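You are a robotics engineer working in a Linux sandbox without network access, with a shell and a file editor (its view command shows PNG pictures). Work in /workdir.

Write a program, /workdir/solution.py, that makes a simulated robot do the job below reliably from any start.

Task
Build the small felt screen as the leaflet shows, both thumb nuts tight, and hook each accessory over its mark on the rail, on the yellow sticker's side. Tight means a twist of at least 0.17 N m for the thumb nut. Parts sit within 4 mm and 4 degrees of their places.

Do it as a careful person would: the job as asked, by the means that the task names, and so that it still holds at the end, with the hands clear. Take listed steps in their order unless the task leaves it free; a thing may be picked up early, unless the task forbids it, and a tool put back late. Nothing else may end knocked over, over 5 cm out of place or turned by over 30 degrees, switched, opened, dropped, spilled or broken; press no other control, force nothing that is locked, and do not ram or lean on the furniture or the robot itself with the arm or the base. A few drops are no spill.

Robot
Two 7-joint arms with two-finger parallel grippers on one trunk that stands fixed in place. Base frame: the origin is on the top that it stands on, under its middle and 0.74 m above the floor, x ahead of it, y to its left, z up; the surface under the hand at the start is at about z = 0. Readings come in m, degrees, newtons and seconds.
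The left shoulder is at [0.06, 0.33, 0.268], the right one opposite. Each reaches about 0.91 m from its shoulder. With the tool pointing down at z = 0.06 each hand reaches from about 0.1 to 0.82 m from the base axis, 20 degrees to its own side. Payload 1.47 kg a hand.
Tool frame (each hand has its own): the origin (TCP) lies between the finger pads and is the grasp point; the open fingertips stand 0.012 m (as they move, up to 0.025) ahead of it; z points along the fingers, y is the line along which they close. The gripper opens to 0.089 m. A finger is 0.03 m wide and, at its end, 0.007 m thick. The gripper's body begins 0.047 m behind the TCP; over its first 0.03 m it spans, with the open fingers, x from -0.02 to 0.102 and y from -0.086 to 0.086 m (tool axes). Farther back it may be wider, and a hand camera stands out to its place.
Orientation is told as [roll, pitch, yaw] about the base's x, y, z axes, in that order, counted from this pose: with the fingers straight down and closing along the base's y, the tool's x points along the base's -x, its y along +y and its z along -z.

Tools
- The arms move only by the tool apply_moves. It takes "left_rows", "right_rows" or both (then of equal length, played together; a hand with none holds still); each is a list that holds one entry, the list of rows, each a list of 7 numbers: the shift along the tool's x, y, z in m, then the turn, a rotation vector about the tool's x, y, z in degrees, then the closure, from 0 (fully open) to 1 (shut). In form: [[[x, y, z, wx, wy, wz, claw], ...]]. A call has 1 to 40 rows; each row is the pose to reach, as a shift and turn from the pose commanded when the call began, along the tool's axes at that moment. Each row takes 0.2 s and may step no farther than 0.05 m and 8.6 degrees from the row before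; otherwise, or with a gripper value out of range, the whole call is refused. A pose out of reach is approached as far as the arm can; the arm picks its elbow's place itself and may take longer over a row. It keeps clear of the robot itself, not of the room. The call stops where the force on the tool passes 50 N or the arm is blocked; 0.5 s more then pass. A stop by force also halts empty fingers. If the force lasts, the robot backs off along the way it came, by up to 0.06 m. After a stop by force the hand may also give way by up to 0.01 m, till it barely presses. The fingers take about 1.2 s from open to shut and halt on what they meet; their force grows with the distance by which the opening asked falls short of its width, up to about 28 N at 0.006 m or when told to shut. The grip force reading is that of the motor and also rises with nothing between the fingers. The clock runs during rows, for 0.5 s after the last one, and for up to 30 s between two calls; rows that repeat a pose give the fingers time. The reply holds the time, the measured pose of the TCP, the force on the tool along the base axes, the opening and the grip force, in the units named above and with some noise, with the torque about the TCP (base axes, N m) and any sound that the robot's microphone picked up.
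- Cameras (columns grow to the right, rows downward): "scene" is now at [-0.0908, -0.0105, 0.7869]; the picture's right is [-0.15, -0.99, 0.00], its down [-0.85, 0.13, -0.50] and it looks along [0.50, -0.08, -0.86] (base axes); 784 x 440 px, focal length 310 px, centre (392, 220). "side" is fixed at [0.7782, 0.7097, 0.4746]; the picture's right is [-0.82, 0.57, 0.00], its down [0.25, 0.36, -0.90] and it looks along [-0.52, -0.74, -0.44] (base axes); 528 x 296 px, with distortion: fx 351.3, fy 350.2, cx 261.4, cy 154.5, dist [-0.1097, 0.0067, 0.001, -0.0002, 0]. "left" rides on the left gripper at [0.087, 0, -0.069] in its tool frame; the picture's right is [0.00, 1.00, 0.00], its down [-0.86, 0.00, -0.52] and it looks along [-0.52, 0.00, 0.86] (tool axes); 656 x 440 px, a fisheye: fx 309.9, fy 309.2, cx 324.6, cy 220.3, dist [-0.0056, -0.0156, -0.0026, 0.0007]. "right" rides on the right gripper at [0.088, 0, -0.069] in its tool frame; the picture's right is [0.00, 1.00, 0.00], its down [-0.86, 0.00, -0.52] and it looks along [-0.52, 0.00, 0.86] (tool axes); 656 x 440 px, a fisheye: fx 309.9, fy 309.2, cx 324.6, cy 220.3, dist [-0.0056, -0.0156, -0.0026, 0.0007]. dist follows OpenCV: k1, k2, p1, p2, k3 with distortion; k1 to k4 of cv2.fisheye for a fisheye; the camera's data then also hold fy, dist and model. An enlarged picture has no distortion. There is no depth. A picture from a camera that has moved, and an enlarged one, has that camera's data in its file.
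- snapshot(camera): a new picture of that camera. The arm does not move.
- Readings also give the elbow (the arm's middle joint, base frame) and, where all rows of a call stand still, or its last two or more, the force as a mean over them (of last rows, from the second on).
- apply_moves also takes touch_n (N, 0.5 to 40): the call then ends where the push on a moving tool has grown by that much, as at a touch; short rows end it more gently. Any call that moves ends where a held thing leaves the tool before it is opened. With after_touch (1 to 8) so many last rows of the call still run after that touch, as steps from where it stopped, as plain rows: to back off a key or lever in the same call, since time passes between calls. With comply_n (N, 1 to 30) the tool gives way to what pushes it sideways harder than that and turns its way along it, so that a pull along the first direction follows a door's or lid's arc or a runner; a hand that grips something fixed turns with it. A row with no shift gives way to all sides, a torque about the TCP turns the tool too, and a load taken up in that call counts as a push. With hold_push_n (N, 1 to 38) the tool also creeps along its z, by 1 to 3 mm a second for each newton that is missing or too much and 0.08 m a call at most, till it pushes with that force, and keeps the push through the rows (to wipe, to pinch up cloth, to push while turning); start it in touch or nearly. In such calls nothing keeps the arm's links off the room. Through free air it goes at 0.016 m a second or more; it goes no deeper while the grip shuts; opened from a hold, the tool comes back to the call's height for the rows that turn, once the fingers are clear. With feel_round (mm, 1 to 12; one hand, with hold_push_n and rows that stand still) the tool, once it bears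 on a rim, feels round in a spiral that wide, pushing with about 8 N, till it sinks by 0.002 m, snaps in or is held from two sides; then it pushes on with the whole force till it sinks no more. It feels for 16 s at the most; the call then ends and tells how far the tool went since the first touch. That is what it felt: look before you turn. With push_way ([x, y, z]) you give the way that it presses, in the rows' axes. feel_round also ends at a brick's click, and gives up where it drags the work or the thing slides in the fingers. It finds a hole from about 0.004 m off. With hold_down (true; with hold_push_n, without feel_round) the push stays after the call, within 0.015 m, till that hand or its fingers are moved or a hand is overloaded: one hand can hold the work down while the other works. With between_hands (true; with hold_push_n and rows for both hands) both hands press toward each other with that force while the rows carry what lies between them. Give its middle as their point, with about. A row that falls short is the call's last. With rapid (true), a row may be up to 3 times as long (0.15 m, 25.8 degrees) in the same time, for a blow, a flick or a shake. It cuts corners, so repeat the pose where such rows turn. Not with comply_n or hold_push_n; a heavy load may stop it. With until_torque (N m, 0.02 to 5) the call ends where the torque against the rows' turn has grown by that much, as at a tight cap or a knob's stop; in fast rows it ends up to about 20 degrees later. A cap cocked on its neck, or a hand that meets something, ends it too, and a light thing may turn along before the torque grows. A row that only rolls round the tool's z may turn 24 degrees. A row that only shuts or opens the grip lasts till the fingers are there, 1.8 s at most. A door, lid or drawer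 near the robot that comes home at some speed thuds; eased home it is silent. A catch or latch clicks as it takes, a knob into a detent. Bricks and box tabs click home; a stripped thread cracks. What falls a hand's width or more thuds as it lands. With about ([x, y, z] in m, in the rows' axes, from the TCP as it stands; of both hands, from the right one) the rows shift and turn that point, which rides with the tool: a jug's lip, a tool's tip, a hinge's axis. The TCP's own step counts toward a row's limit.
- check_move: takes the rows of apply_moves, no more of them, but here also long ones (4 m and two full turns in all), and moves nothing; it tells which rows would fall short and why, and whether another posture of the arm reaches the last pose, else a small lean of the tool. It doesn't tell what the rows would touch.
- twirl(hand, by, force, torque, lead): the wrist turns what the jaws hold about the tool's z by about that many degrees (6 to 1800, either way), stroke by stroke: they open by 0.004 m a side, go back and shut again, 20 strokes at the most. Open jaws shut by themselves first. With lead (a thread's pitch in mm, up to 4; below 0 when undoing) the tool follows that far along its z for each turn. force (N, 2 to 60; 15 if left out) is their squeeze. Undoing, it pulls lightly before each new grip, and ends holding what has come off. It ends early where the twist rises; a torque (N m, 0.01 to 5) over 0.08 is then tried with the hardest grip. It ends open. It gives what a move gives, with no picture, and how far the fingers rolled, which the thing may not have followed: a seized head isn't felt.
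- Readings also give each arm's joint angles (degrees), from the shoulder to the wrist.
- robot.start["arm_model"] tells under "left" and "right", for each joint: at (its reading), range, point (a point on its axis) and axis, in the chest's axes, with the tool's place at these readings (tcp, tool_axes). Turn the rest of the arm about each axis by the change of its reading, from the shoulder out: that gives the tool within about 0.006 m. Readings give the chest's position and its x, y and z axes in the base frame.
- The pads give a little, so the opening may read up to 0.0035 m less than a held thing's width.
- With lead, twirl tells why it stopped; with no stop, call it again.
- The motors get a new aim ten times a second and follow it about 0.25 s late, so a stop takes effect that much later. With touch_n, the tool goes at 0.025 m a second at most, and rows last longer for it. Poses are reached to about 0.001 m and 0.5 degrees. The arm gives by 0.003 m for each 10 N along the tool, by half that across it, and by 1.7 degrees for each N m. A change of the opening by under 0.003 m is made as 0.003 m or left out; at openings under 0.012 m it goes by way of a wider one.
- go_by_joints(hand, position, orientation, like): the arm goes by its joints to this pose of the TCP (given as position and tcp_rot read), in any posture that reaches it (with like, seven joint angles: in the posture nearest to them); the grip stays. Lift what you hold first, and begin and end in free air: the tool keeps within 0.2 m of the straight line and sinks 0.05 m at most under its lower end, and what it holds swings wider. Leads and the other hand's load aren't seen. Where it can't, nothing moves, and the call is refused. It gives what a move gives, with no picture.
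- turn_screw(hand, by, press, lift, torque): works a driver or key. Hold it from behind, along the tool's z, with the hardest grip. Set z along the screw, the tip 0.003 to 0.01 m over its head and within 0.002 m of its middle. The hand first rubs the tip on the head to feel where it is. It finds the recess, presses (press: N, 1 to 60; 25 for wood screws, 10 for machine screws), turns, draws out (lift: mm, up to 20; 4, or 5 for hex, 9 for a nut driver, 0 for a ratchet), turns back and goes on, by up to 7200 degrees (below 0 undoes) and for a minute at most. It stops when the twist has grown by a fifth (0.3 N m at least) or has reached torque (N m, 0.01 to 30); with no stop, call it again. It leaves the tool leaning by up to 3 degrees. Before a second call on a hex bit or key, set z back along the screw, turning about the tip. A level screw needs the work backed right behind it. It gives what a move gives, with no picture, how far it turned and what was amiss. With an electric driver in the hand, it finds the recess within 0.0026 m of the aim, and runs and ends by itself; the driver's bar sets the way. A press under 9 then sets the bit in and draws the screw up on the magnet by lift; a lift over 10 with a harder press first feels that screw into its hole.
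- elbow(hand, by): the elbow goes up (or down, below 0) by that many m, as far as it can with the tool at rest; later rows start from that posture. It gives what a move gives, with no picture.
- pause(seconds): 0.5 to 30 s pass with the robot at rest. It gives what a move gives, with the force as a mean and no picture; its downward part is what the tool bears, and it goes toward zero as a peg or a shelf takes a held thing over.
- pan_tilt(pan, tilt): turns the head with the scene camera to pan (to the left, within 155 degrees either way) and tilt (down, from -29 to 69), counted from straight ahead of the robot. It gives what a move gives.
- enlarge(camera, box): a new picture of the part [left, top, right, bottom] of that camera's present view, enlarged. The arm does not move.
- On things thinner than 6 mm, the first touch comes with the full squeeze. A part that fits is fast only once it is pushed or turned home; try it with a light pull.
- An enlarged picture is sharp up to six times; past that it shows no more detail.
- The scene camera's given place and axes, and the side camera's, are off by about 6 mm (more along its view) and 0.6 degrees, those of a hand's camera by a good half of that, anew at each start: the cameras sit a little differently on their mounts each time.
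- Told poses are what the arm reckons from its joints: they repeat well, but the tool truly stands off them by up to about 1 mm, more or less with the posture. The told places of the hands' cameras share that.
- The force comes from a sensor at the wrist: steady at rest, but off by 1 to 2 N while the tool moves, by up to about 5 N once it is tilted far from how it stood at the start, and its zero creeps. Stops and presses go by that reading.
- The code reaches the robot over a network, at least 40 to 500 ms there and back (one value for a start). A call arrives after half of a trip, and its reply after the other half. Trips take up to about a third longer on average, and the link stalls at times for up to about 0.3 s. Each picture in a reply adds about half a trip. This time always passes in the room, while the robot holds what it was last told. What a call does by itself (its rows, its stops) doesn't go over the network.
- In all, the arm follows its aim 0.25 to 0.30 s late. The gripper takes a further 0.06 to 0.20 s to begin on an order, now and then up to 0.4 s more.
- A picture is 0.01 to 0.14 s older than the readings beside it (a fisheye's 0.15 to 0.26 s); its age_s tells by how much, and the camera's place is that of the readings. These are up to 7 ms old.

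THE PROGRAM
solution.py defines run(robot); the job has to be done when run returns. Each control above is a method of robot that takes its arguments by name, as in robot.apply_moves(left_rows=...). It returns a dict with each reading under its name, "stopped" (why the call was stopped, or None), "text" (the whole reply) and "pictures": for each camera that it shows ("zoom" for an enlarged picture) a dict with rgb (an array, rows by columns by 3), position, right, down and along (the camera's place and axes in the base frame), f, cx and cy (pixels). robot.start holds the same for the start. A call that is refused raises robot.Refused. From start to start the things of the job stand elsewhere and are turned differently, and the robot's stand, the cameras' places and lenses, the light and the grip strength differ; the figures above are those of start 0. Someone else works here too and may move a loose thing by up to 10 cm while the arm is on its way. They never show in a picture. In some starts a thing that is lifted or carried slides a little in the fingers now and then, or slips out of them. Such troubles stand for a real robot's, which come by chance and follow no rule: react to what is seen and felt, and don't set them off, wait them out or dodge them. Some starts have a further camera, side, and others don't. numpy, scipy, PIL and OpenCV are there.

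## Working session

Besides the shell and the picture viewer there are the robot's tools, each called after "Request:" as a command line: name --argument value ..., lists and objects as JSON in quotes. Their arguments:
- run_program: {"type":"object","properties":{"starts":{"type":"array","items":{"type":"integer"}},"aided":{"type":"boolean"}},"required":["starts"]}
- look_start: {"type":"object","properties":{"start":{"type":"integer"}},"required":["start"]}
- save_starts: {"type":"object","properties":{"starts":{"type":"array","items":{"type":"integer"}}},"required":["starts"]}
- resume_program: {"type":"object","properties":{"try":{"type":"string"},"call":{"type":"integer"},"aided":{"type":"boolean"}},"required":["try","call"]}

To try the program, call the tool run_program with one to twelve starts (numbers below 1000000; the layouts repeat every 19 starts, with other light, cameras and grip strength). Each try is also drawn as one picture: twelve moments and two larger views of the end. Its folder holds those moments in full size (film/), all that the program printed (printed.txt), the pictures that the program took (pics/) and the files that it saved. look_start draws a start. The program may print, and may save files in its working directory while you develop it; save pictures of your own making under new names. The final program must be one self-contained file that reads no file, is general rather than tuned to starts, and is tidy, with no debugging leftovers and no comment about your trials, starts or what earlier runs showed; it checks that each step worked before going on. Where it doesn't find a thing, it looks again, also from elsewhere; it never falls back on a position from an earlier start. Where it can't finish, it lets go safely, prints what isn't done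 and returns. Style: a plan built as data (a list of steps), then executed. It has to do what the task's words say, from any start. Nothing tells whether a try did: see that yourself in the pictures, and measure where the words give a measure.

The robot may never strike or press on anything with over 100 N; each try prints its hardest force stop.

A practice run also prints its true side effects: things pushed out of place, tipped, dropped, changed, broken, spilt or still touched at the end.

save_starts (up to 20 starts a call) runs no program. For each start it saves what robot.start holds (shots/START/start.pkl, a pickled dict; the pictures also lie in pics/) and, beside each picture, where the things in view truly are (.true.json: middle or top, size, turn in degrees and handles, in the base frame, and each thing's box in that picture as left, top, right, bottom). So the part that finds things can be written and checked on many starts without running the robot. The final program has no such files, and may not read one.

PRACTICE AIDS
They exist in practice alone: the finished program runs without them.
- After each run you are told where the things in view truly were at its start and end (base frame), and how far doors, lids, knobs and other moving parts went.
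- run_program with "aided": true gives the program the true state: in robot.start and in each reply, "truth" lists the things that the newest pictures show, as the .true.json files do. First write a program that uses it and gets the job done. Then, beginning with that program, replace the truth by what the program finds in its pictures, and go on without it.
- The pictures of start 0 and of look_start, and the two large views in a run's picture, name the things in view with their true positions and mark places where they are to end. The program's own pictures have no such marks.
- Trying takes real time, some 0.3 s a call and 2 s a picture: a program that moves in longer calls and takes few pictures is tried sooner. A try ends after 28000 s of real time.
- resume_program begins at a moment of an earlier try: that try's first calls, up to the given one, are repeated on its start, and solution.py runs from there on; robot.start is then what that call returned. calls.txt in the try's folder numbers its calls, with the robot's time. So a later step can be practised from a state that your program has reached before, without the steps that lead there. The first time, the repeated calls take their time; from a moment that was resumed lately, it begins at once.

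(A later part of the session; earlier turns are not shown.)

```bash
cd /workdir/dev && timeout 570 python3 -W ignore mock.py | cut -c1-140
```

```text
 0 ok   6s 30 por:0.0 por:0.0 par:0.0 par:0.0 ral:0.5 nur:0.9 nul:1.5 por:1.5 cul:1.3 hol:1.5 dir:3.3
 1 ok   7s 68 por:0.9 por:1.0 par:0.1 par:0.0 rar:0.5 nur:0.9 nur:0.9 por:1.7 cur:1.3 hor:1.6 dir:3.7
 2 ok  12s 110 por:0.0 por:0.4 par:0.0 par:0.0 rar:0.6 nur:0.9 nur:1.4 por:6.9 cur:1.3 hor:2.5 dir:6.0 dir:1.3
 3 ok  13s 88 por:0.0 por:0.0 pal:0.5 par:4.2 ral:0.5 nur:1.4 nul:10. nur:1.0 pol:1.5 cul:1.3 hol:1.6 dil:1.3
 4 ok   8s 72 por:0.0 por:1.0 par:0.0 par:0.0 ral:0.5 nur:0.9 nul:0.9 pol:6.2 cur:1.5 hol:1.4 dil:1.7
 5 ok   8s ['post holder'] por:0.0 por:0.3 par:0.0 par:0.0 rar:2.9 nur:0.9 nul:0.9 pol:1.5 cul:1.3 hol:1.8 dil:6.1 dil:1.3
 6 ok   6s 64 por:0.0 por:1.0 par:0.0 par:0.0 rar:0.5 nur:0.9 nul:1.2 pol:1.5 cul:2.3 hor:1.5 dir:1.3
 7 ok   5s 70 por:1.0 por:0.8 par:0.0 par:0.0 rar:0.5 nul:0.9 nul:0.9 por:1.8 cur:1.3 hol:1.6 dir:1.3
 8 ok   5s ['post holder'] por:0.9 por:2.0 par:0.0 pal:0.0 rar:0.5 nul:0.9 nul:1.0 por:1.3 cul:1.3 hol:1.6 dil:3.3
 9 ok  17s ['post holder'] por:0.0 por:1.0 par:0.0 par:0.0 ral:0.5 nur:0.9 nur:7.4 nur:1.2 por:2.3 cul:1.3 hor:1.4 dil:6.9 dir:1.3
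10 ok  18s 322 por:0.8 por:2.0 par:0.0 par:0.0 rar:0.5 nul:0.9 nul:7.0 nur:0.9 por:3.3 cur:1.3 hol:1.3 dil:1.3
11 ok   9s 46 por:0.3 por:0.9 par:0.0 par:0.0 rar:0.5 nur:1.6 nul:6.5 nur:0.9 por:1.5 cul:4.5 hol:1.4 dil:1.3
12 ok  32s 1122 por:0.0 por:0.9 par:0.0 pal:0.0 rar:0.5 nul:0.9 cur:6.5 nur:5.5 nur:0.9 pol:1.5 cul:1.3 hol:1.4 dir:2.3
13 ok   5s 12 por:0.0 por:0.0 par:0.3 par:4.2 rar:0.5 nul:0.9 nur:1.2 pol:1.4 cul:1.3 hol:3.5 dil:5.1
14 ok  10s 78 por:0.0 por:0.0 par:0.6 par:0.8 rar:0.5 nur:0.9 nur:5.5 nur:0.9 pol:1.5 cul:4.0 hor:1.6 dil:1.4
15 ok   9s 34 por:0.0 por:0.0 par:0.2 par:0.0 rar:0.5 nul:2.2 nur:3.0 pol:1.4 cul:1.3 hor:1.7 dir:6.7 dir:1.3
16 ok   5s 46 por:0.0 por:0.0 pal:0.1 pal:1.9 ral:0.5 nul:0.9 nul:0.9 por:2.5 cul:1.3 hol:2.0 dil:1.3
17 ok   5s 46 por:0.0 por:0.1 pal:0.0 pal:1.0 ral:0.5 nul:0.9 nur:3.6 por:1.5 cul:1.3 hol:2.4 dil:4.4
18 ok   5s ['post holder'] por:0.1 por:0.9 par:0.0 par:1.0 ral:0.5 nur:0.9 nur:0.9 por:3.4 cul:1.3 hor:1.6 dir:1.3
```

```bash
cd /workdir && ls && ls dev dev/src && wc -l dev/src/*.py && cat dev/resume.txt && cat dev/x4.py && cat dev/build.py
```

```text
dev
pics
runs
shots
solution.py
start0
dev:
acc.py
base0.py
build.py
cam.py
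debug.py
ds.py
e1.py
ed.py
g1.json
g1.py
g1b.json
g2.py
g3.py
g4.py
g5.py
g6.py
g7.py
h1.py
h2.py
h3.py
leaf.py
lg.sh
lib.py
list.py
list2.py
m0.png
m1.py
m12.png
m16.png
m2.py
m3.py
m4.png
m4.py
m5.py
m8.png
mock.py
mont.py
o1
o2
p0.png
p1.png
p1.py
p2.py
p5.png
resume.txt
src
src_v1
src_v2
sum.py
t.png
t1.py
t2.py
t3.py
t4.py
t5.py
t6.py
t7.py
vis.py
x1.py
x2.py
x3.py
x4.py
x5.py
x6.py
x7.py
x8.py
x9.py
x_survey.py

dev/src:
10_geometry.py
20_shapes.py
30_vision.py
40_motion.py
45_things.py
50_bench.py
60_hands.py
70_job.py
80_run.py
   106 dev/src/10_geometry.py
   274 dev/src/20_shapes.py
   308 dev/src/30_vision.py
   248 dev/src/40_motion.py
   155 dev/src/45_things.py
   346 dev/src/50_bench.py
   238 dev/src/60_hands.py
   376 dev/src/70_job.py
    29 dev/src/80_run.py
  2080 total
def run(robot):
    b, resumed = begin(Builder, robot)
    watch(robot.start, 0)
    try:
        if not resumed:
            b.survey(); checkpoint(b, "survey")
        for k, step in enumerate(PLAN):
            if k < len(b.built) - 1: continue
            if not b.perform(step): break
            checkpoint(b, "step%d" % k)
        else:
            for arm in b.arms: b.park(arm)
    except Setback as e:
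        log("SETBACK final", str(e))
    evaluate(b)
import glob,sys,re
final='--final' in sys.argv
extra=[a for a in sys.argv[1:] if not a.startswith('--')]
src=''.join(open(f).read() for f in sorted(glob.glob('/workdir/dev/src/*.py')))
if final: src=''.join(l for l in src.splitlines(True) if not l.rstrip().endswith('#D'))
else: src+='\n\n'+open('/workdir/dev/debug.py').read()
open('/workdir/dev/lib.py','w').write(src)
for e in extra: src+='\n\n'+open(e).read()
if '--lib' not in sys.argv: open('/workdir/solution.py','w').write(src)
compile(src,'solution.py','exec'); print(len(src.splitlines()),'lines')
```

```bash
cd /workdir && cat dev/src/10_geometry.py dev/src/20_shapes.py
```

```text
"""Builds the small felt screen of the leaflet and hangs its four accessories on the rail.

The parts are found by matching their models to the pictures. The job is the list PLAN; each
step fetches one part, lines it up with its place by the hand's camera, sets it in by touch and
checks the result. Lengths are in m and angles in degrees, except where a name or a comment says mm.
"""
import collections
import functools
import itertools
from dataclasses import dataclass, replace

import cv2
import numpy as np
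from scipy.spatial import ConvexHull, Delaunay
from scipy.spatial.transform import Rotation

MM = 0.001
FULL_OPENING = 0.0888


class Setback(Exception):
    """An attempt did not work out; the step may be tried again."""


class Refusal(Setback):
    """The robot did not accept a call, and nothing moved."""


class Mishap(Setback):
    """A setback that came by chance and says nothing against the way that was chosen."""


# ---------------------------------------------------------------- poses (4 x 4 matrices)

def frame(x=0.0, y=0.0, z=0.0, yaw=0.0, pitch=0.0, roll=0.0):
    pose = np.eye(4)
    pose[:3, :3] = Rotation.from_euler("xyz", [roll, pitch, yaw], degrees=True).as_matrix()
    pose[:3, 3] = x, y, z
    return pose


def nudge(vector):
    """The pose of a shift and a rotation vector in radians."""
    pose = np.eye(4)
    pose[:3, :3] = cv2.Rodrigues(np.asarray(vector[3:6], float))[0]
    pose[:3, 3] = vector[:3]
    return pose


def as_vector(pose):
    return np.r_[pose[:3, 3], Rotation.from_matrix(pose[:3, :3]).as_rotvec()]


def inverse(pose):
    return np.linalg.inv(pose)


def carry(pose, points):
    return np.asarray(points, float) @ pose[:3, :3].T + pose[:3, 3]


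def carry_all(poses, points):
    return points @ poses[:, :3, :3].transpose(0, 2, 1) + poses[:, None, :3, 3]


def shifted(pose, shift):
    moved = pose.copy()
    moved[:3, 3] += shift
    return moved


def raised(pose, height):
    return shifted(pose, [0.0, 0.0, height])


def heading(pose):
    return np.degrees(np.arctan2(pose[1, 0], pose[0, 0]))


def tilt(pose):
    """The angle between the pose's z axis and straight up."""
    return np.degrees(np.arccos(np.clip(pose[2, 2], -1, 1)))


def level(pose, z=0.0):
    """The pose set upright at a height."""
    return frame(*pose[:2, 3], z, heading(pose))


def gap_between(a, b):
    """Distance and angle between two poses."""
    step = as_vector(inverse(a) @ b)
    return np.linalg.norm(step[:3]), np.degrees(np.linalg.norm(step[3:]))


def lengths(vectors):
    return np.linalg.norm(vectors, axis=-1)


def wrap(angle):
    return (angle + 180.0) % 360.0 - 180.0


FINGERS_DOWN = np.diag([-1.0, 1.0, -1.0, 1.0])


# ---------------------------------------------------------------- models of the parts

class Shape:
    """A rigid thing as boxes and upright cylinders, with the edges and colours that a camera sees.

    The building methods take mm.
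    """

    def __init__(self, colour=None):
        self.colour = colour
        self.boxes = np.zeros((0, 2, 3))
        self.drums = []
        self.points = np.zeros((0, 3))
        self.tangents = np.zeros((0, 3))
        self.labels = np.zeros(0, int)
        self.spots, self.marks = [], []
        self.members = [self]

    def add_edges(self, points, tangents, labels=0):
        """Points with the same label belong to one edge."""
        labels = np.broadcast_to(labels, len(points)) + self.labels.max(initial=0) + 1
        self.points = np.vstack([self.points, points])
        self.tangents = np.vstack([self.tangents, np.broadcast_to(tangents, np.shape(points))])
        self.labels = np.r_[self.labels, labels]

    def line(self, start, end):
        start, end = np.array(start, float), np.array(end, float)
        length = np.linalg.norm(end - start)
        count = int(np.clip(length / 3, 3, 36))
        share = np.linspace(0, 1, 2 * count + 1)[1::2, None] * 0.9 + 0.05
        self.add_edges((start + share * (end - start)) * MM, (end - start) / length, np.arange(count) // 18)

    def rectangle(self, xs, ys, z):
        for x in xs:
            self.line((x, ys[0], z), (x, ys[1], z))
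        for y in ys:
            self.line((xs[0], y, z), (xs[1], y, z))

    def circle(self, x, y, z, radius, count=24):
        angle = np.linspace(0, 2 * np.pi, count, endpoint=False)
        ring = np.c_[np.cos(angle), np.sin(angle), 0 * angle]
        self.add_edges((ring * radius + (x, y, z)) * MM, np.cross([0, 0, 1], ring), np.arange(count) * 4 // count)

    def box(self, xs, ys, zs, edges="top bottom sides", inset=0.15):
        """A solid; its edges are drawn in a little because they are rounded."""
        self.boxes = np.vstack([self.boxes, [np.array([xs, ys, zs]).T * MM]])
        xs, ys, zs = ((low + inset, high - inset) for low, high in (xs, ys, zs))
        if "top" in edges:
            self.rectangle(xs, ys, zs[1])
        if "bottom" in edges:
            self.rectangle(xs, ys, zs[0])
        if "sides" in edges:
            for x, y in itertools.product(xs, ys):
                self.line((x, y, zs[0]), (x, y, zs[1]))

    def drum(self, radius, low, high):
        self.drums.append((0.0, 0.0, low * MM, high * MM, radius * MM))

    def paint(self, colour, xs, ys, zs):
        self.spots += [(colour, np.array(spot) * MM) for spot in itertools.product(xs, ys, zs)]

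    def spots_at(self, pose):
        """The colours and places of the spots; marks show only while the top is up."""
        return self.marks + self.spots if tilt(pose) < 40 else self.spots

    def include(self, other, pose):
        """Adds another shape; one with solids may be turned by quarter turns only."""
        self.add_edges(carry(pose, other.points), other.tangents @ pose[:3, :3].T, other.labels)
        self.spots += [(colour, carry(pose, spot)) for colour, spot in other.spots]
        self.boxes = np.vstack([self.boxes, np.sort(carry(pose, other.boxes), axis=1)])
        self.drums += [(*carry(pose, (x, y, low)), carry(pose, (x, y, high))[2], radius)
                       for x, y, low, high, radius in other.drums]
        self.members += other.members

    def solids(self):
        """All solids as boxes."""
        drums = [[(x - r, y - r, low), (x + r, y + r, high)] for x, y, low, high, r in self.drums]
        return np.array([*self.boxes, *drums]).reshape(-1, 2, 3)

    def corners(self):
        return np.array([c for box in self.solids() for c in itertools.product(*box.T)])

    def middle(self):
        return (self.corners().min(0) + self.corners().max(0)) / 2

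    def skin(self):
        """Points all over the solids' faces."""
        grids = []
        for low, high in self.solids():
            ticks = [np.linspace(a, b, int((b - a) / (11 * MM)) + 2) for a, b in zip(low, high)]
            grid = np.array(list(itertools.product(*ticks)))
            grids.append(grid[((grid == low) | (grid == high)).any(1)])
        return np.vstack(grids)

    def hides(self, points, eye, grow=-0.45 * MM):
        """Which of the points this shape covers from the eye; all in the shape's axes."""
        ray = eye - points
        ray[np.abs(ray) < 1e-9] = 1e-9
        hidden = np.zeros(len(points), bool)
        for low, high in self.boxes:
            a, b = (low - grow - points) / ray, (high + grow - points) / ray
            enter, leave = np.minimum(a, b).max(1), np.maximum(a, b).min(1)
            hidden |= (enter < leave) & (leave > 0) & (enter < 1)
        for x, y, low, high, radius in self.drums:
            a, b = (low - grow - points[:, 2]) / ray[:, 2], (high + grow - points[:, 2]) / ray[:, 2]
            enter, leave = np.maximum(np.minimum(a, b), 0), np.minimum(np.maximum(a, b), 1)
            start, way = points[:, :2] - (x, y), ray[:, :2]
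            nearest = np.clip(-(start * way).sum(1) / (way ** 2).sum(1), enter, leave)
            hidden |= (enter < leave) & (lengths(start + nearest[:, None] * way) < radius + grow)
        return hidden

    def edges_from(self, eye):
        """Points, tangents and labels of the edges that show from the eye."""
        points, tangents, labels = [self.points], [self.tangents], [self.labels]
        for x, y, low, high, radius in self.drums:
            distance = np.hypot(eye[0] - x, eye[1] - y)
            for side in (-1, 1) if distance > 3 * radius else ():
                angle = np.arctan2(eye[1] - y, eye[0] - x) + side * np.arccos(radius / distance)
                heights = np.linspace(low, high, 10)[1:-1]
                points.append([(x + radius * np.cos(angle), y + radius * np.sin(angle), z) for z in heights])
                tangents.append([(0, 0, 1)] * len(heights))
                labels.append([labels[-1][-1] + 1] * len(heights))
        points, tangents, labels = np.vstack(points), np.vstack(tangents), np.concatenate(labels)
        shown = ~self.hides(points, eye)
        return points[shown], tangents[shown], labels[shown]


def span(middle, size):
    return middle - size / 2, middle + size / 2


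def foot_shape():
    shape = Shape("dark")
    shape.box(span(0, 350), span(0, 105), (2, 10), "top bottom", 0.25)
    for x in (-150, 150):
        for side in (-1, 1):
            shape.box(span(x + side * 15.25, 4), span(12.5, 28.5), (10, 32), "")
            shape.box(span(x, 34.5), span(12.5 + side * 12.25, 4), (10, 32), "")
        shape.rectangle(span(x, 27.4), span(12.5, 21.1), 31.7)
        shape.rectangle(span(x, 33.9), span(12.5, 27.8), 31.7)
        shape.rectangle(span(x, 34.5), span(12.5, 28.5), 10.1)
    shape.rectangle((-30, 30), (-47.6, -33.3), 10.4)
    shape.paint("yellow", (0, -22, 22), (-40.5,), (10,))
    shape.paint("dark", (-165, 165, -110, 110, -50, 50), (44, -40), (10,))
    return shape


def post_shape():
    shape = Shape()
    for side in (-1, 1):
        shape.box(span(0, 26), span(side * 7.6, 4.8), (0, 155), inset=0.1)
    shape.box(span(0, 14), span(0, 10.4), (0, 155), "")
    for x, z in itertools.product((-6.9, 6.9), (0.1, 154.9)):
        shape.line((x, -5, z), (x, 5, z))
    shape.drum(3, 155, 177)
    shape.circle(0, 0, 177.9, 2.0, 10)
    shape.paint("edged", (0,), (0,), (150, 20, 85, 52, 118))
    shape.paint("plain", (-9, 9), (-7, 7), (150,))
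    return shape


def panel_shape(colour, thickness=9):
    shape = Shape(colour if colour in HUES else None)
    shape.box(span(0, 284), span(0, thickness), (0, 66), inset=0.1)
    shape.paint(colour, (0, -132, 132, -90, 90, -45, 45), (0,), (63, 35))
    return shape


def rail_shape():
    shape = Shape()
    shape.box(span(0, 330), span(0, 20), (0, 14), inset=0.25)
    for x, z in itertools.product((-150, 150), (0, 14)):
        shape.circle(x, 0, z, 4.25, 12)
    for x in (-96, -32, 32, 96):
        shape.rectangle(span(x, 16), span(0, 9), 14.1)
    shape.marks = [("dark", np.array([x, 0, 14]) * MM) for x in (32, -96, 96, -32)]
    shape.paint("edged", (160, -160, 0, 80, -80), (0,), (7,))
    shape.paint("light", (-125, -64, 0, 64, 125), (0,), (14,))
    return shape


def nut_shape():
    shape = Shape("dark")
    shape.drum(7.8, 0, 11)
    shape.drum(12.3, 11, 21.7)
    shape.circle(0, 0, 0.1, 7.8, 20)
    shape.circle(0, 0, 11.2, 12.2, 28)
    shape.circle(0, 0, 21.5, 12.2, 28)
    shape.paint("dark", (0, -6, 6), (0, -6, 6), (21,))
    return shape


def accessory_shape(colour, width, height, depth, rim):
    """The origin lies under the middle of the hook's gap, and y points to the hook's lip."""
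    shape, xs, front = Shape(colour), span(0, width - 2 if rim else width), -13.9 - depth
    shape.box(xs, (-13.5, 13.5), (height - 3, height), "top", 0.2)
    shape.box(xs, (-13.5, -10.5), (0, height - 3), "sides", 0.2)
    shape.box(xs, (10.5, 13.5), (height - 17, height - 3), "bottom sides", 0.2)
    for x in xs:
        shape.line((x * 0.99, -10, height - 2.8), (x * 0.99, 10, height - 2.8))
    if rim:
        shape.box(span(0, width), (front, -13.5), (0, rim), "top bottom")
        shape.rectangle(span(0, width - 4.6), (front + 2.3, -15.8), rim - 0.2)
        for x in span(0, width - 0.8):
            shape.line((x, front + 0.4, 0), (x, front + 0.4, rim))
    else:
        shape.box(span(0, width - 2), (front + 5.5, -13.5), (0, 5.5), "top bottom", 0.2)
        shape.box(xs, (front, front + 5.5), (0, 24.3), inset=0.2)
    across = (4 - width / 2, width / 2 - 4)
    shape.paint(colour, (0,), (0,), (height,))
    shape.paint(colour, across, (front + 4, -18), (rim or 6,))
    shape.paint(colour, across, (9, -9), (height,))
    shape.paint(colour, across, (front + 4, -15), (4,))
    return shape


def post_holder_shape():
    shape = Shape()
    shape.box(span(0, 60), span(0, 120), (0, 12), "top bottom")
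    for y in (-35, 35):
        shape.box(span(0, 40), span(y, 34), (12, 28), "top")
    shape.paint("wood", (0,), (0,), (12,))
    shape.paint("wood", (-25, 25), (-54, 54, 0), (12,))
    return shape


def panel_holder_shape():
    shape = Shape()
    shape.box(span(0, 140), span(0, 80), (0, 12), "bottom")
    for y in (-33, -15, 15, 33):
        shape.box(span(0, 140), span(y, 8), (12, 28), "")
    return shape


def leaflet_shape():
    """The leaning sheet with its printed frames, on the steps of a solid wedge; y runs to its back."""
    shape, sheet = Shape(), Shape()
    sheet.rectangle((10, 192), (18, 75), 0)
    sheet.rectangle((-197, 0, 197), (10, 275), 0)
    sheet.rectangle((-197, 197), (98, 187), 0)
    for colour, x in (("green", 120), ("red", 52), ("yellow", 86), ("purple", 155)):
        sheet.paint(colour, (x,), (42,), (0,))
    sheet.paint("dark", (22, 180), (28,), (0,))
    sheet.paint("light", (-180, -20), (30, 80), (0,))
    shape.include(sheet, frame(0, -97.5 * MM, 0, roll=62))
    for low in range(0, 265, 22):
        shape.box(span(0, 420), (-96.5 + (low + 22) * 0.53, 96.5), (low, low + 22), "")
    return shape


def fingertip_reach(opening):
    """How far the fingertips stand ahead of the TCP."""
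    return np.sqrt(0.055 ** 2 - (opening / 2 - 0.009) ** 2) - 0.0298


@functools.lru_cache(None)
def gripper_shape(opening, camera=True):
    """The gripper in the tool's axes."""
    shape, tip, inner = Shape(), fingertip_reach(opening) / MM, opening / 2 / MM
    for side in (-1, 1):
        for half, ys, zs in ((16, (0, 7), (tip - 42, tip)), (10, (7, 13), (tip - 42, tip - 10)),
                             (16, (4, 18), (tip - 70, tip - 40)), (8, (18, 50 - inner / 6), (-85, tip - 50))):
            shape.box((-half, half), sorted(side * (inner + y) for y in ys), zs, "")
    shape.box((-26, 32), (-52, 52), (-85, -47), "")
    shape.box((-37, 37), (-52, 52), (-160, -85), "")
    shape.box((-57, -37), (-20, 20), (-122, -81), "")
    if camera:
        shape.box((37, 80), (-6, 6), (-128, -88), "")
        shape.box((77, 113), (-13, 13), (-101, -65), "")
    return shape
```

```bash
cd /workdir && cat dev/src/30_vision.py
```

```text
# ---------------------------------------------------------------- pictures and model matching

HUES = {"red": (0, 16), "wood": (32, 14), "yellow": (47, 16), "green": (140, 30),
        "blue": (212, 18), "purple": (266, 22)}


def ramp(values, low, high):
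    return np.clip((values - low) / (high - low), 0, 1)


class View:
    """A camera at a pose; covers() lists the (shape, pose) of all that may stand in its way."""

    def __init__(self, data, eye, covers=list):
        self.size = np.array(np.shape(data["rgb"])[1::-1])
        self.eye = eye
        self.covers = covers
        self.focal = np.array([data["f"], data.get("fy", data["f"])], float)
        self.centre = np.array([data["cx"], data["cy"]], float) - 0.5
        self.fisheye = np.array(data["dist"]) if data.get("model") == "fisheye" else None

    def project(self, points):
        local = (points - self.eye[:3, 3]) @ self.eye[:3, :3]
        if self.fisheye is None:
            return local[..., :2] / np.maximum(local[..., 2:], 1e-3) * self.focal + self.centre
        radius = lengths(local[..., :2]) + 1e-12
        angle = np.arctan2(radius, local[..., 2])
        bent = angle * np.polyval([*self.fisheye[::-1], 1], angle ** 2)
        return local[..., :2] * (bent / radius)[..., None] * self.focal + self.centre

    def inside(self, pixels, margin=0.0):
        return ((pixels > margin) & (pixels < self.size - 1 - margin)).all(-1)

    def shows(self, points, own, margin=2.0):
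        """Which points lie in the picture with nothing in front of them but their own shape."""
        shown = self.inside(self.project(points), margin)
        for shape, pose in self.covers():
            if shape not in own.members and shown.any():
                back = inverse(pose)
                shown[shown] = ~shape.hides(carry(back, points[shown]), carry(back, self.eye[:3, 3]), 0.8 * MM)
        return shown

    def pixel_size(self, place):
        return np.linalg.norm(place - self.eye[:3, 3]) / self.focal[0]


class Picture(View):
    def __init__(self, data, eye, covers=list):
        super().__init__(data, eye, covers)
        self.rgb = np.asarray(data["rgb"], np.float32)
        self.white = self.table_colour()
        self.tones = cv2.GaussianBlur(100 * np.sqrt(self.rgb / self.white + 0.02), (0, 0), 0.9)
        self.tints = {}

    def table_colour(self):
        pixels = self.rgb[::4, ::4].reshape(-1, 3) + 1
        level = pixels.mean(1)
        light = pixels[level >= 0.72 * np.percentile(level, 90)]
        return np.median(light, axis=0)

    @staticmethod
    def sample(image, pixels):
        pixels = np.clip(pixels, -9, 9999).astype(np.float32)
        return cv2.remap(image, pixels[..., 0], pixels[..., 1], cv2.INTER_LINEAR)

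    def tint(self, colour):
        """How well each pixel goes with the colour, from 0 to 1."""
        if colour == "edged" and colour not in self.tints:
            plain = self.edge_layers(1).max(0) < 0.4
            table = self.eye[2, 3] / max(-self.eye[2, 2], 0.5) / self.focal[0]
            self.tints[colour] = ramp(cv2.distanceTransform(np.uint8(plain), cv2.DIST_L2, 3) * table, 20 * MM, 12 * MM)
        if colour not in self.tints:
            balanced = cv2.GaussianBlur((self.rgb / self.white).astype(np.float32), (0, 0), 1.0)
            hue, strength, level = cv2.split(cv2.cvtColor(balanced, cv2.COLOR_RGB2HSV))
            plain = ramp(strength * np.minimum(level / 0.3, 1), 0.4, 0.25)
            if colour in HUES:
                middle, width = HUES[colour]
                least = {"yellow": 0.45, "wood": 0.2}.get(colour, 0.22)
                match = ramp(np.abs(wrap(hue - middle)), 1.5 * width, 0.8 * width)
                match *= ramp(strength, least, least + 0.12) * ramp(level, 0.08, 0.16)
            else:
                match = plain * {"dark": ramp(level, 0.68, 0.52), "light": ramp(level, 0.45, 0.7),
                                 "grey": ramp(level, 0.9, 0.72) * ramp(level, 0.1, 0.2),
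                                 "plain": ramp(level, 0.2, 0.35)}[colour]
            self.tints[colour] = match.astype(np.float32)
        return self.tints[colour]

    def look_up(self, image, pixels, *layer):
        """The image's values at the pixels, and a half for those outside."""
        cells = np.clip(np.rint(pixels), 0, self.size - 1).astype(int)
        return np.where(self.inside(pixels), image[(*layer, cells[..., 1], cells[..., 0])], 0.5)

    def colour_at(self, colour, points):
        return self.look_up(self.tint(colour), self.project(points))

    def edge_layers(self, slack):
        """For eight directions, how clearly an edge runs that way within slack pixels."""
        across, down = (cv2.Sobel(self.tones, cv2.CV_32F, *way) / 8 for way in ((1, 0), (0, 1)))
        noise = max(np.percentile(lengths(across), 40), 0.25)
        disc = cv2.getStructuringElement(cv2.MORPH_ELLIPSE, (2 * int(slack) + 1,) * 2)
        layers = []
        for angle in np.arange(8) * np.pi / 8:
            change = lengths(down * np.cos(angle) - across * np.sin(angle))
            change -= 1.2 * lengths(across * np.cos(angle) + down * np.sin(angle))
            layer = cv2.dilate(np.sqrt(ramp(change, 1.5 * noise, 5 * noise + 4)), disc)
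            layers.append(cv2.GaussianBlur(layer, (0, 0), 0.4 * slack + 0.3))
        return np.array(layers)

    def match_edges(self, shape, pose, reach):
        """Looks for the shape's edges within reach of where the pose puts them.

        Gives for each edge point in view its place, how far the picture's edge lies off (m),
        how that distance changes as the point moves, how distinct the edge is (0 for none), and
        how many points share its edge.
        """
        points, tangents, labels = shape.edges_from(carry(inverse(pose), self.eye[:3, 3]))
        points, tangents = carry(pose, points), tangents @ pose[:3, :3].T
        shown = self.shows(points, shape, 5)
        points, tangents, labels = points[shown], tangents[shown], labels[shown]
        if not len(points):
            return points, np.zeros(0), points, np.zeros(0), labels
        pixels = self.project(points)
        slopes = np.stack([self.project(points + step) - pixels for step in np.eye(3) * 1e-5], -1) / 1e-5
        along = np.einsum("nij,nj->ni", slopes, tangents)
        along /= lengths(along)[:, None] + 1e-9
        normal = along[:, ::-1] * (1, -1)
        levers = np.einsum("ni,nij->nj", normal, slopes)
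        scale = lengths(levers)
        width = max(reach * np.median(scale), 1.5)
        steps = np.arange(-np.ceil(width) - 2, np.ceil(width) + 2.1, 0.5)
        line = pixels[:, None] + steps[:, None] * normal[:, None]
        profile = np.mean([self.sample(self.tones, line + k * along[:, None]) for k in (-3, -1.5, 0, 1.5, 3)], 0)
        change, steps = lengths(profile[:, 2:] - profile[:, :-2]), steps[1:-1]
        before, here, after = change[:, :-2], change[:, 1:-1], change[:, 2:]
        steps = steps[1:-1]
        peaks = (here >= before) & (here > after) & (np.abs(steps) <= width) & self.inside(line[:, 2:-2], 2)
        rating = peaks * np.sqrt(here) * np.exp(-0.7 * (steps / width) ** 2)
        best = np.arange(len(points)), rating.argmax(1)
        bend = np.minimum(before[best] - 2 * here[best] + after[best], -1e-6)
        offset = steps[best[1]] + 0.25 * np.clip((before[best] - after[best]) / bend, -2, 2)
        noise = max(np.percentile(change, 30), 0.25)
        distinct = ramp(here[best], 2 * noise, 6 * noise + 1.5) * peaks[best]
        return points, offset / scale, levers / scale[:, None], distinct, np.bincount(labels)[labels]

    def spill(self, shape, pose):
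        """How much of the shape's own colour there is just outside its outline."""
        if not shape.colour:
            return 0.0
        mask = np.zeros(self.size[::-1], np.uint8)
        for pixels in self.project(carry(pose, shape.corners())).reshape(-1, 8, 2):
            cv2.fillConvexPoly(mask, cv2.convexHull(np.clip(pixels, -9999, 9999).astype(np.int32)), 1)
        away = cv2.distanceTransform(1 - mask, cv2.DIST_L2, 3) * self.pixel_size(pose[:3, 3])
        ring = self.tint(shape.colour)[(away > 2.5 * MM) & (away < 8 * MM)]
        return ring.mean() if len(ring) else 0.0

    def edge_agreement(self, shape, pose):
        """How well the picture's edges confirm the shape at this pose, from 0 to 1, and the share
        of the shape's edges that is in view."""
        slack = max(0.5 * MM, 0.8 * self.pixel_size(pose[:3, 3]))
        points, offset, _, distinct, _ = self.match_edges(shape, pose, 2.5 * slack)
        if len(points) < 8:
            return 0.0, 0.0
        return (np.mean(ramp(distinct, 0, 0.5) * (np.abs(offset) < slack)),
                len(points) / len(shape.edges_from(carry(inverse(pose), self.eye[:3, 3]))[0]))

    def colour_agreement(self, shape, pose):
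        colours, spots = zip(*shape.spots_at(pose))
        spots = carry(pose, spots)
        return np.mean([self.colour_at(colours[index], spots[index])
                        for index in np.flatnonzero(self.shows(spots, shape))] or [1.0])


def rate(pictures, shape, pose):
    """The pictures' agreement with the shape's edges, weighted by how much each shows of them."""
    ratings, shares = np.transpose([picture.edge_agreement(shape, pose) for picture in pictures])
    return float(ratings @ shares / max(shares.sum(), 1e-3))


def likeness(pictures, shape, pose):
    """How much the pictures look like the shape at the pose by edges and colours, from 0 to 1.
    Each may put it a little elsewhere, as the arm's readings are not exact."""
    ratings, shares = np.transpose([
        picture.edge_agreement(shape, fit([picture], shape, pose, (0.4, 0.4, 0.4, 0.1, 0.1, 0.2), 1 * MM))
        for picture in pictures])
    colours = [0.5 + 0.5 * picture.colour_agreement(shape, pose) for picture in pictures]
    return float(ratings * colours @ shares / max(shares.sum(), 0.15))


def search(picture, shape, guess, distance, angle):
    """The poses that look most like the shape, the best first, among those that lie as the guess
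    does but are shifted over the table by up to distance and turned by up to angle."""
    (colour, spot), *spots = shape.spots_at(guess)
    anchor = carry(guess, spot)
    step = np.clip(distance / 12, 1 * MM, 3.5 * MM)
    ticks = np.arange(-distance, distance + step / 2, step)
    places = anchor + np.stack(np.meshgrid(ticks, ticks, [0.0]), -1).reshape(-1, 3)
    places = places[picture.colour_at(colour, places) > 0.3]
    if distance > 0.05:
        places = places[picture.shows(places, shape) & (places[:, 0] > -0.05)]
    radius = lengths((carry(guess, shape.points) - anchor)[:, :2]).max()
    turns = np.linspace(-angle, angle, 2 * int(np.radians(angle) * radius / step / 1.3) + 1)
    turned = np.array([frame(yaw=turn) @ shifted(guess, -anchor) for turn in turns])
    place, turn = np.indices((len(places), len(turns))).reshape(2, -1)
    misses = np.zeros(len(place))
    for index, (colour, spot) in enumerate(spots):
        misses += 1 - picture.colour_at(colour, places[place] + carry_all(turned, spot[None])[turn, 0])
        keep = misses < 1.2 + 0.3 * index
        place, turn, misses = place[keep], turn[keep], misses[keep]
    if not len(place):
        return
    keep = np.argsort(misses)[:200000]
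    poses, misses = turned[turn[keep]], 0.5 * misses[keep] / len(spots)
    poses[:, :3, 3] += places[place[keep]]
    layers = picture.edge_layers(max(0.7 * step / picture.pixel_size(places.mean(0)), 1))
    for count in (16, 90):
        ratings = rate_edges(picture, layers, shape, poses, count) - misses
        keep = np.argsort(-ratings)[:6000]
        poses, misses, ratings = poses[keep], misses[keep], ratings[keep]
    corners = carry_all(poses, shape.corners()[[0, -1]])
    while ratings.max() > 0:
        yield poses[ratings.argmax()]
        ratings[lengths(corners - corners[ratings.argmax()]).max(1) < 3.5 * step] = 0


def rate_edges(picture, layers, shape, poses, count):
    """How well the picture's edges go with the shape at each of many poses, judged by some points."""
    eyes = np.einsum("nji,nj->ni", poses[:, :3, :3], picture.eye[:3, 3] - poses[:, :3, 3])
    sides, ratings = np.rint(4 * eyes / lengths(eyes)[:, None]) @ (1, 10, 100), np.zeros(len(poses))
    for side in np.unique(sides):
        members = np.flatnonzero(sides == side)
        points, tangents, _ = shape.edges_from(eyes[members].mean(0))
        some = slice(None, None, len(points) // count + 1)
        pixels = picture.project(carry_all(poses[members], points[some]))
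        way = picture.project(carry_all(poses[members], points[some] + 1e-4 * tangents[some])) - pixels
        direction = np.rint(np.arctan2(way[..., 1], way[..., 0]) * 8 / np.pi).astype(int) % 8
        ratings[members] = picture.look_up(layers, pixels, direction).mean(1)
    return ratings


def edge_equations(picture, shape, pose, reach):
    """Edge points with weighted offsets and levers; points far off or faint count for little."""
    points, offset, levers, distinct, company = picture.match_edges(shape, pose, reach)
    spread = max(0.3 * reach, 0.15 * MM, 0.3 * picture.pixel_size(pose[:3, 3]))
    weight = np.sqrt(distinct / (1 + (offset / spread) ** 2) * 2 / np.maximum(company, 3)) / spread
    return points, offset * weight, levers * weight[:, None]


def moment_rows(points, levers, pose):
    """How the offsets change with a small shift and turn of a body, in the axes of its pose."""
    return np.c_[levers @ pose[:3, :3], np.cross(points - pose[:3, 3], levers) @ pose[:3, :3]]


def narrowing(reach):
    """Search widths from reach down to half a millimetre, each used twice."""
    count = max(2, int(np.log(reach / (0.5 * MM)) / np.log(1.6)) + 1)
    return np.repeat(np.geomspace(reach, 0.5 * MM, count), 2)


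def fit(pictures, shape, guess, doubt, reach, pivot=None):
    """The pose near the guess at which the shape's edges lie on those of the pictures.

    doubt tells how far the guess may be off, in mm along and degrees about the axes of the pivot,
    which are the base's axes at the shape's origin unless given.
    """
    pivot = frame(*guess[:3, 3]) if pivot is None else pivot
    inner = inverse(pivot) @ guess
    stiffness = np.diag(1 / np.r_[np.array(doubt[:3]) * MM, np.radians(doubt[3:])])
    moved = pivot
    for width in narrowing(reach):
        rows, wanted = [stiffness], [-stiffness @ as_vector(inverse(pivot) @ moved)]
        for picture in pictures:
            points, offset, levers = edge_equations(picture, shape, moved @ inner, width)
            rows.append(moment_rows(points, levers, moved))
            wanted.append(offset)
        moved = moved @ nudge(np.linalg.lstsq(np.vstack(rows), np.concatenate(wanted), rcond=None)[0])
    return moved @ inner


def fit_mount(pictures, shape, poses):
    """Finds how a hand's camera sits off its told place, from views of one thing on the table
    and the pose that each of them gives for it.

    Each view may also be shifted a little by itself, as the arm's readings are not exact.
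    Gives the camera's correction and the thing's pose.
    """
    doubt = np.r_[[4 * MM] * 3, [0.006] * 3, 0.02, 0.02, 1e-5, 1e-5, 1e-5, 0.1, [0.35 * MM] * 3 * len(poses)]
    state = np.r_[np.zeros(12), np.ravel([(poses[0] - pose)[:3, 3] for pose in poses])]
    told, upright = [picture.eye for picture in pictures], frame(*poses[0][:2, 3])
    state[14::3] -= poses[0][2, 3]
    for width in narrowing(2.5 * MM):
        place = upright @ nudge(state[6:12])
        placed = place @ frame(yaw=heading(poses[0]))
        rows, wanted = [np.diag(1 / doubt)], [-state / doubt]
        for index, picture in enumerate(pictures):
            own = slice(12 + 3 * index, 15 + 3 * index)
            picture.eye = shifted(told[index] @ nudge(state[:6]), state[own])
            points, offset, levers = edge_equations(picture, shape, placed, width)
            block = np.zeros((len(points), len(doubt)))
            block[:, :6] = -moment_rows(points, levers, picture.eye)
            block[:, 6:12] = moment_rows(points, levers, place)
            block[:, own] = -levers
            rows.append(block)
            wanted.append(offset)
        state += np.linalg.lstsq(np.vstack(rows) * doubt, np.concatenate(wanted), rcond=None)[0] * doubt
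    log("mount", show(nudge(state[:6])), "own", state[12:] * 1e3)  #D
    return nudge(state[:6]), placed
```

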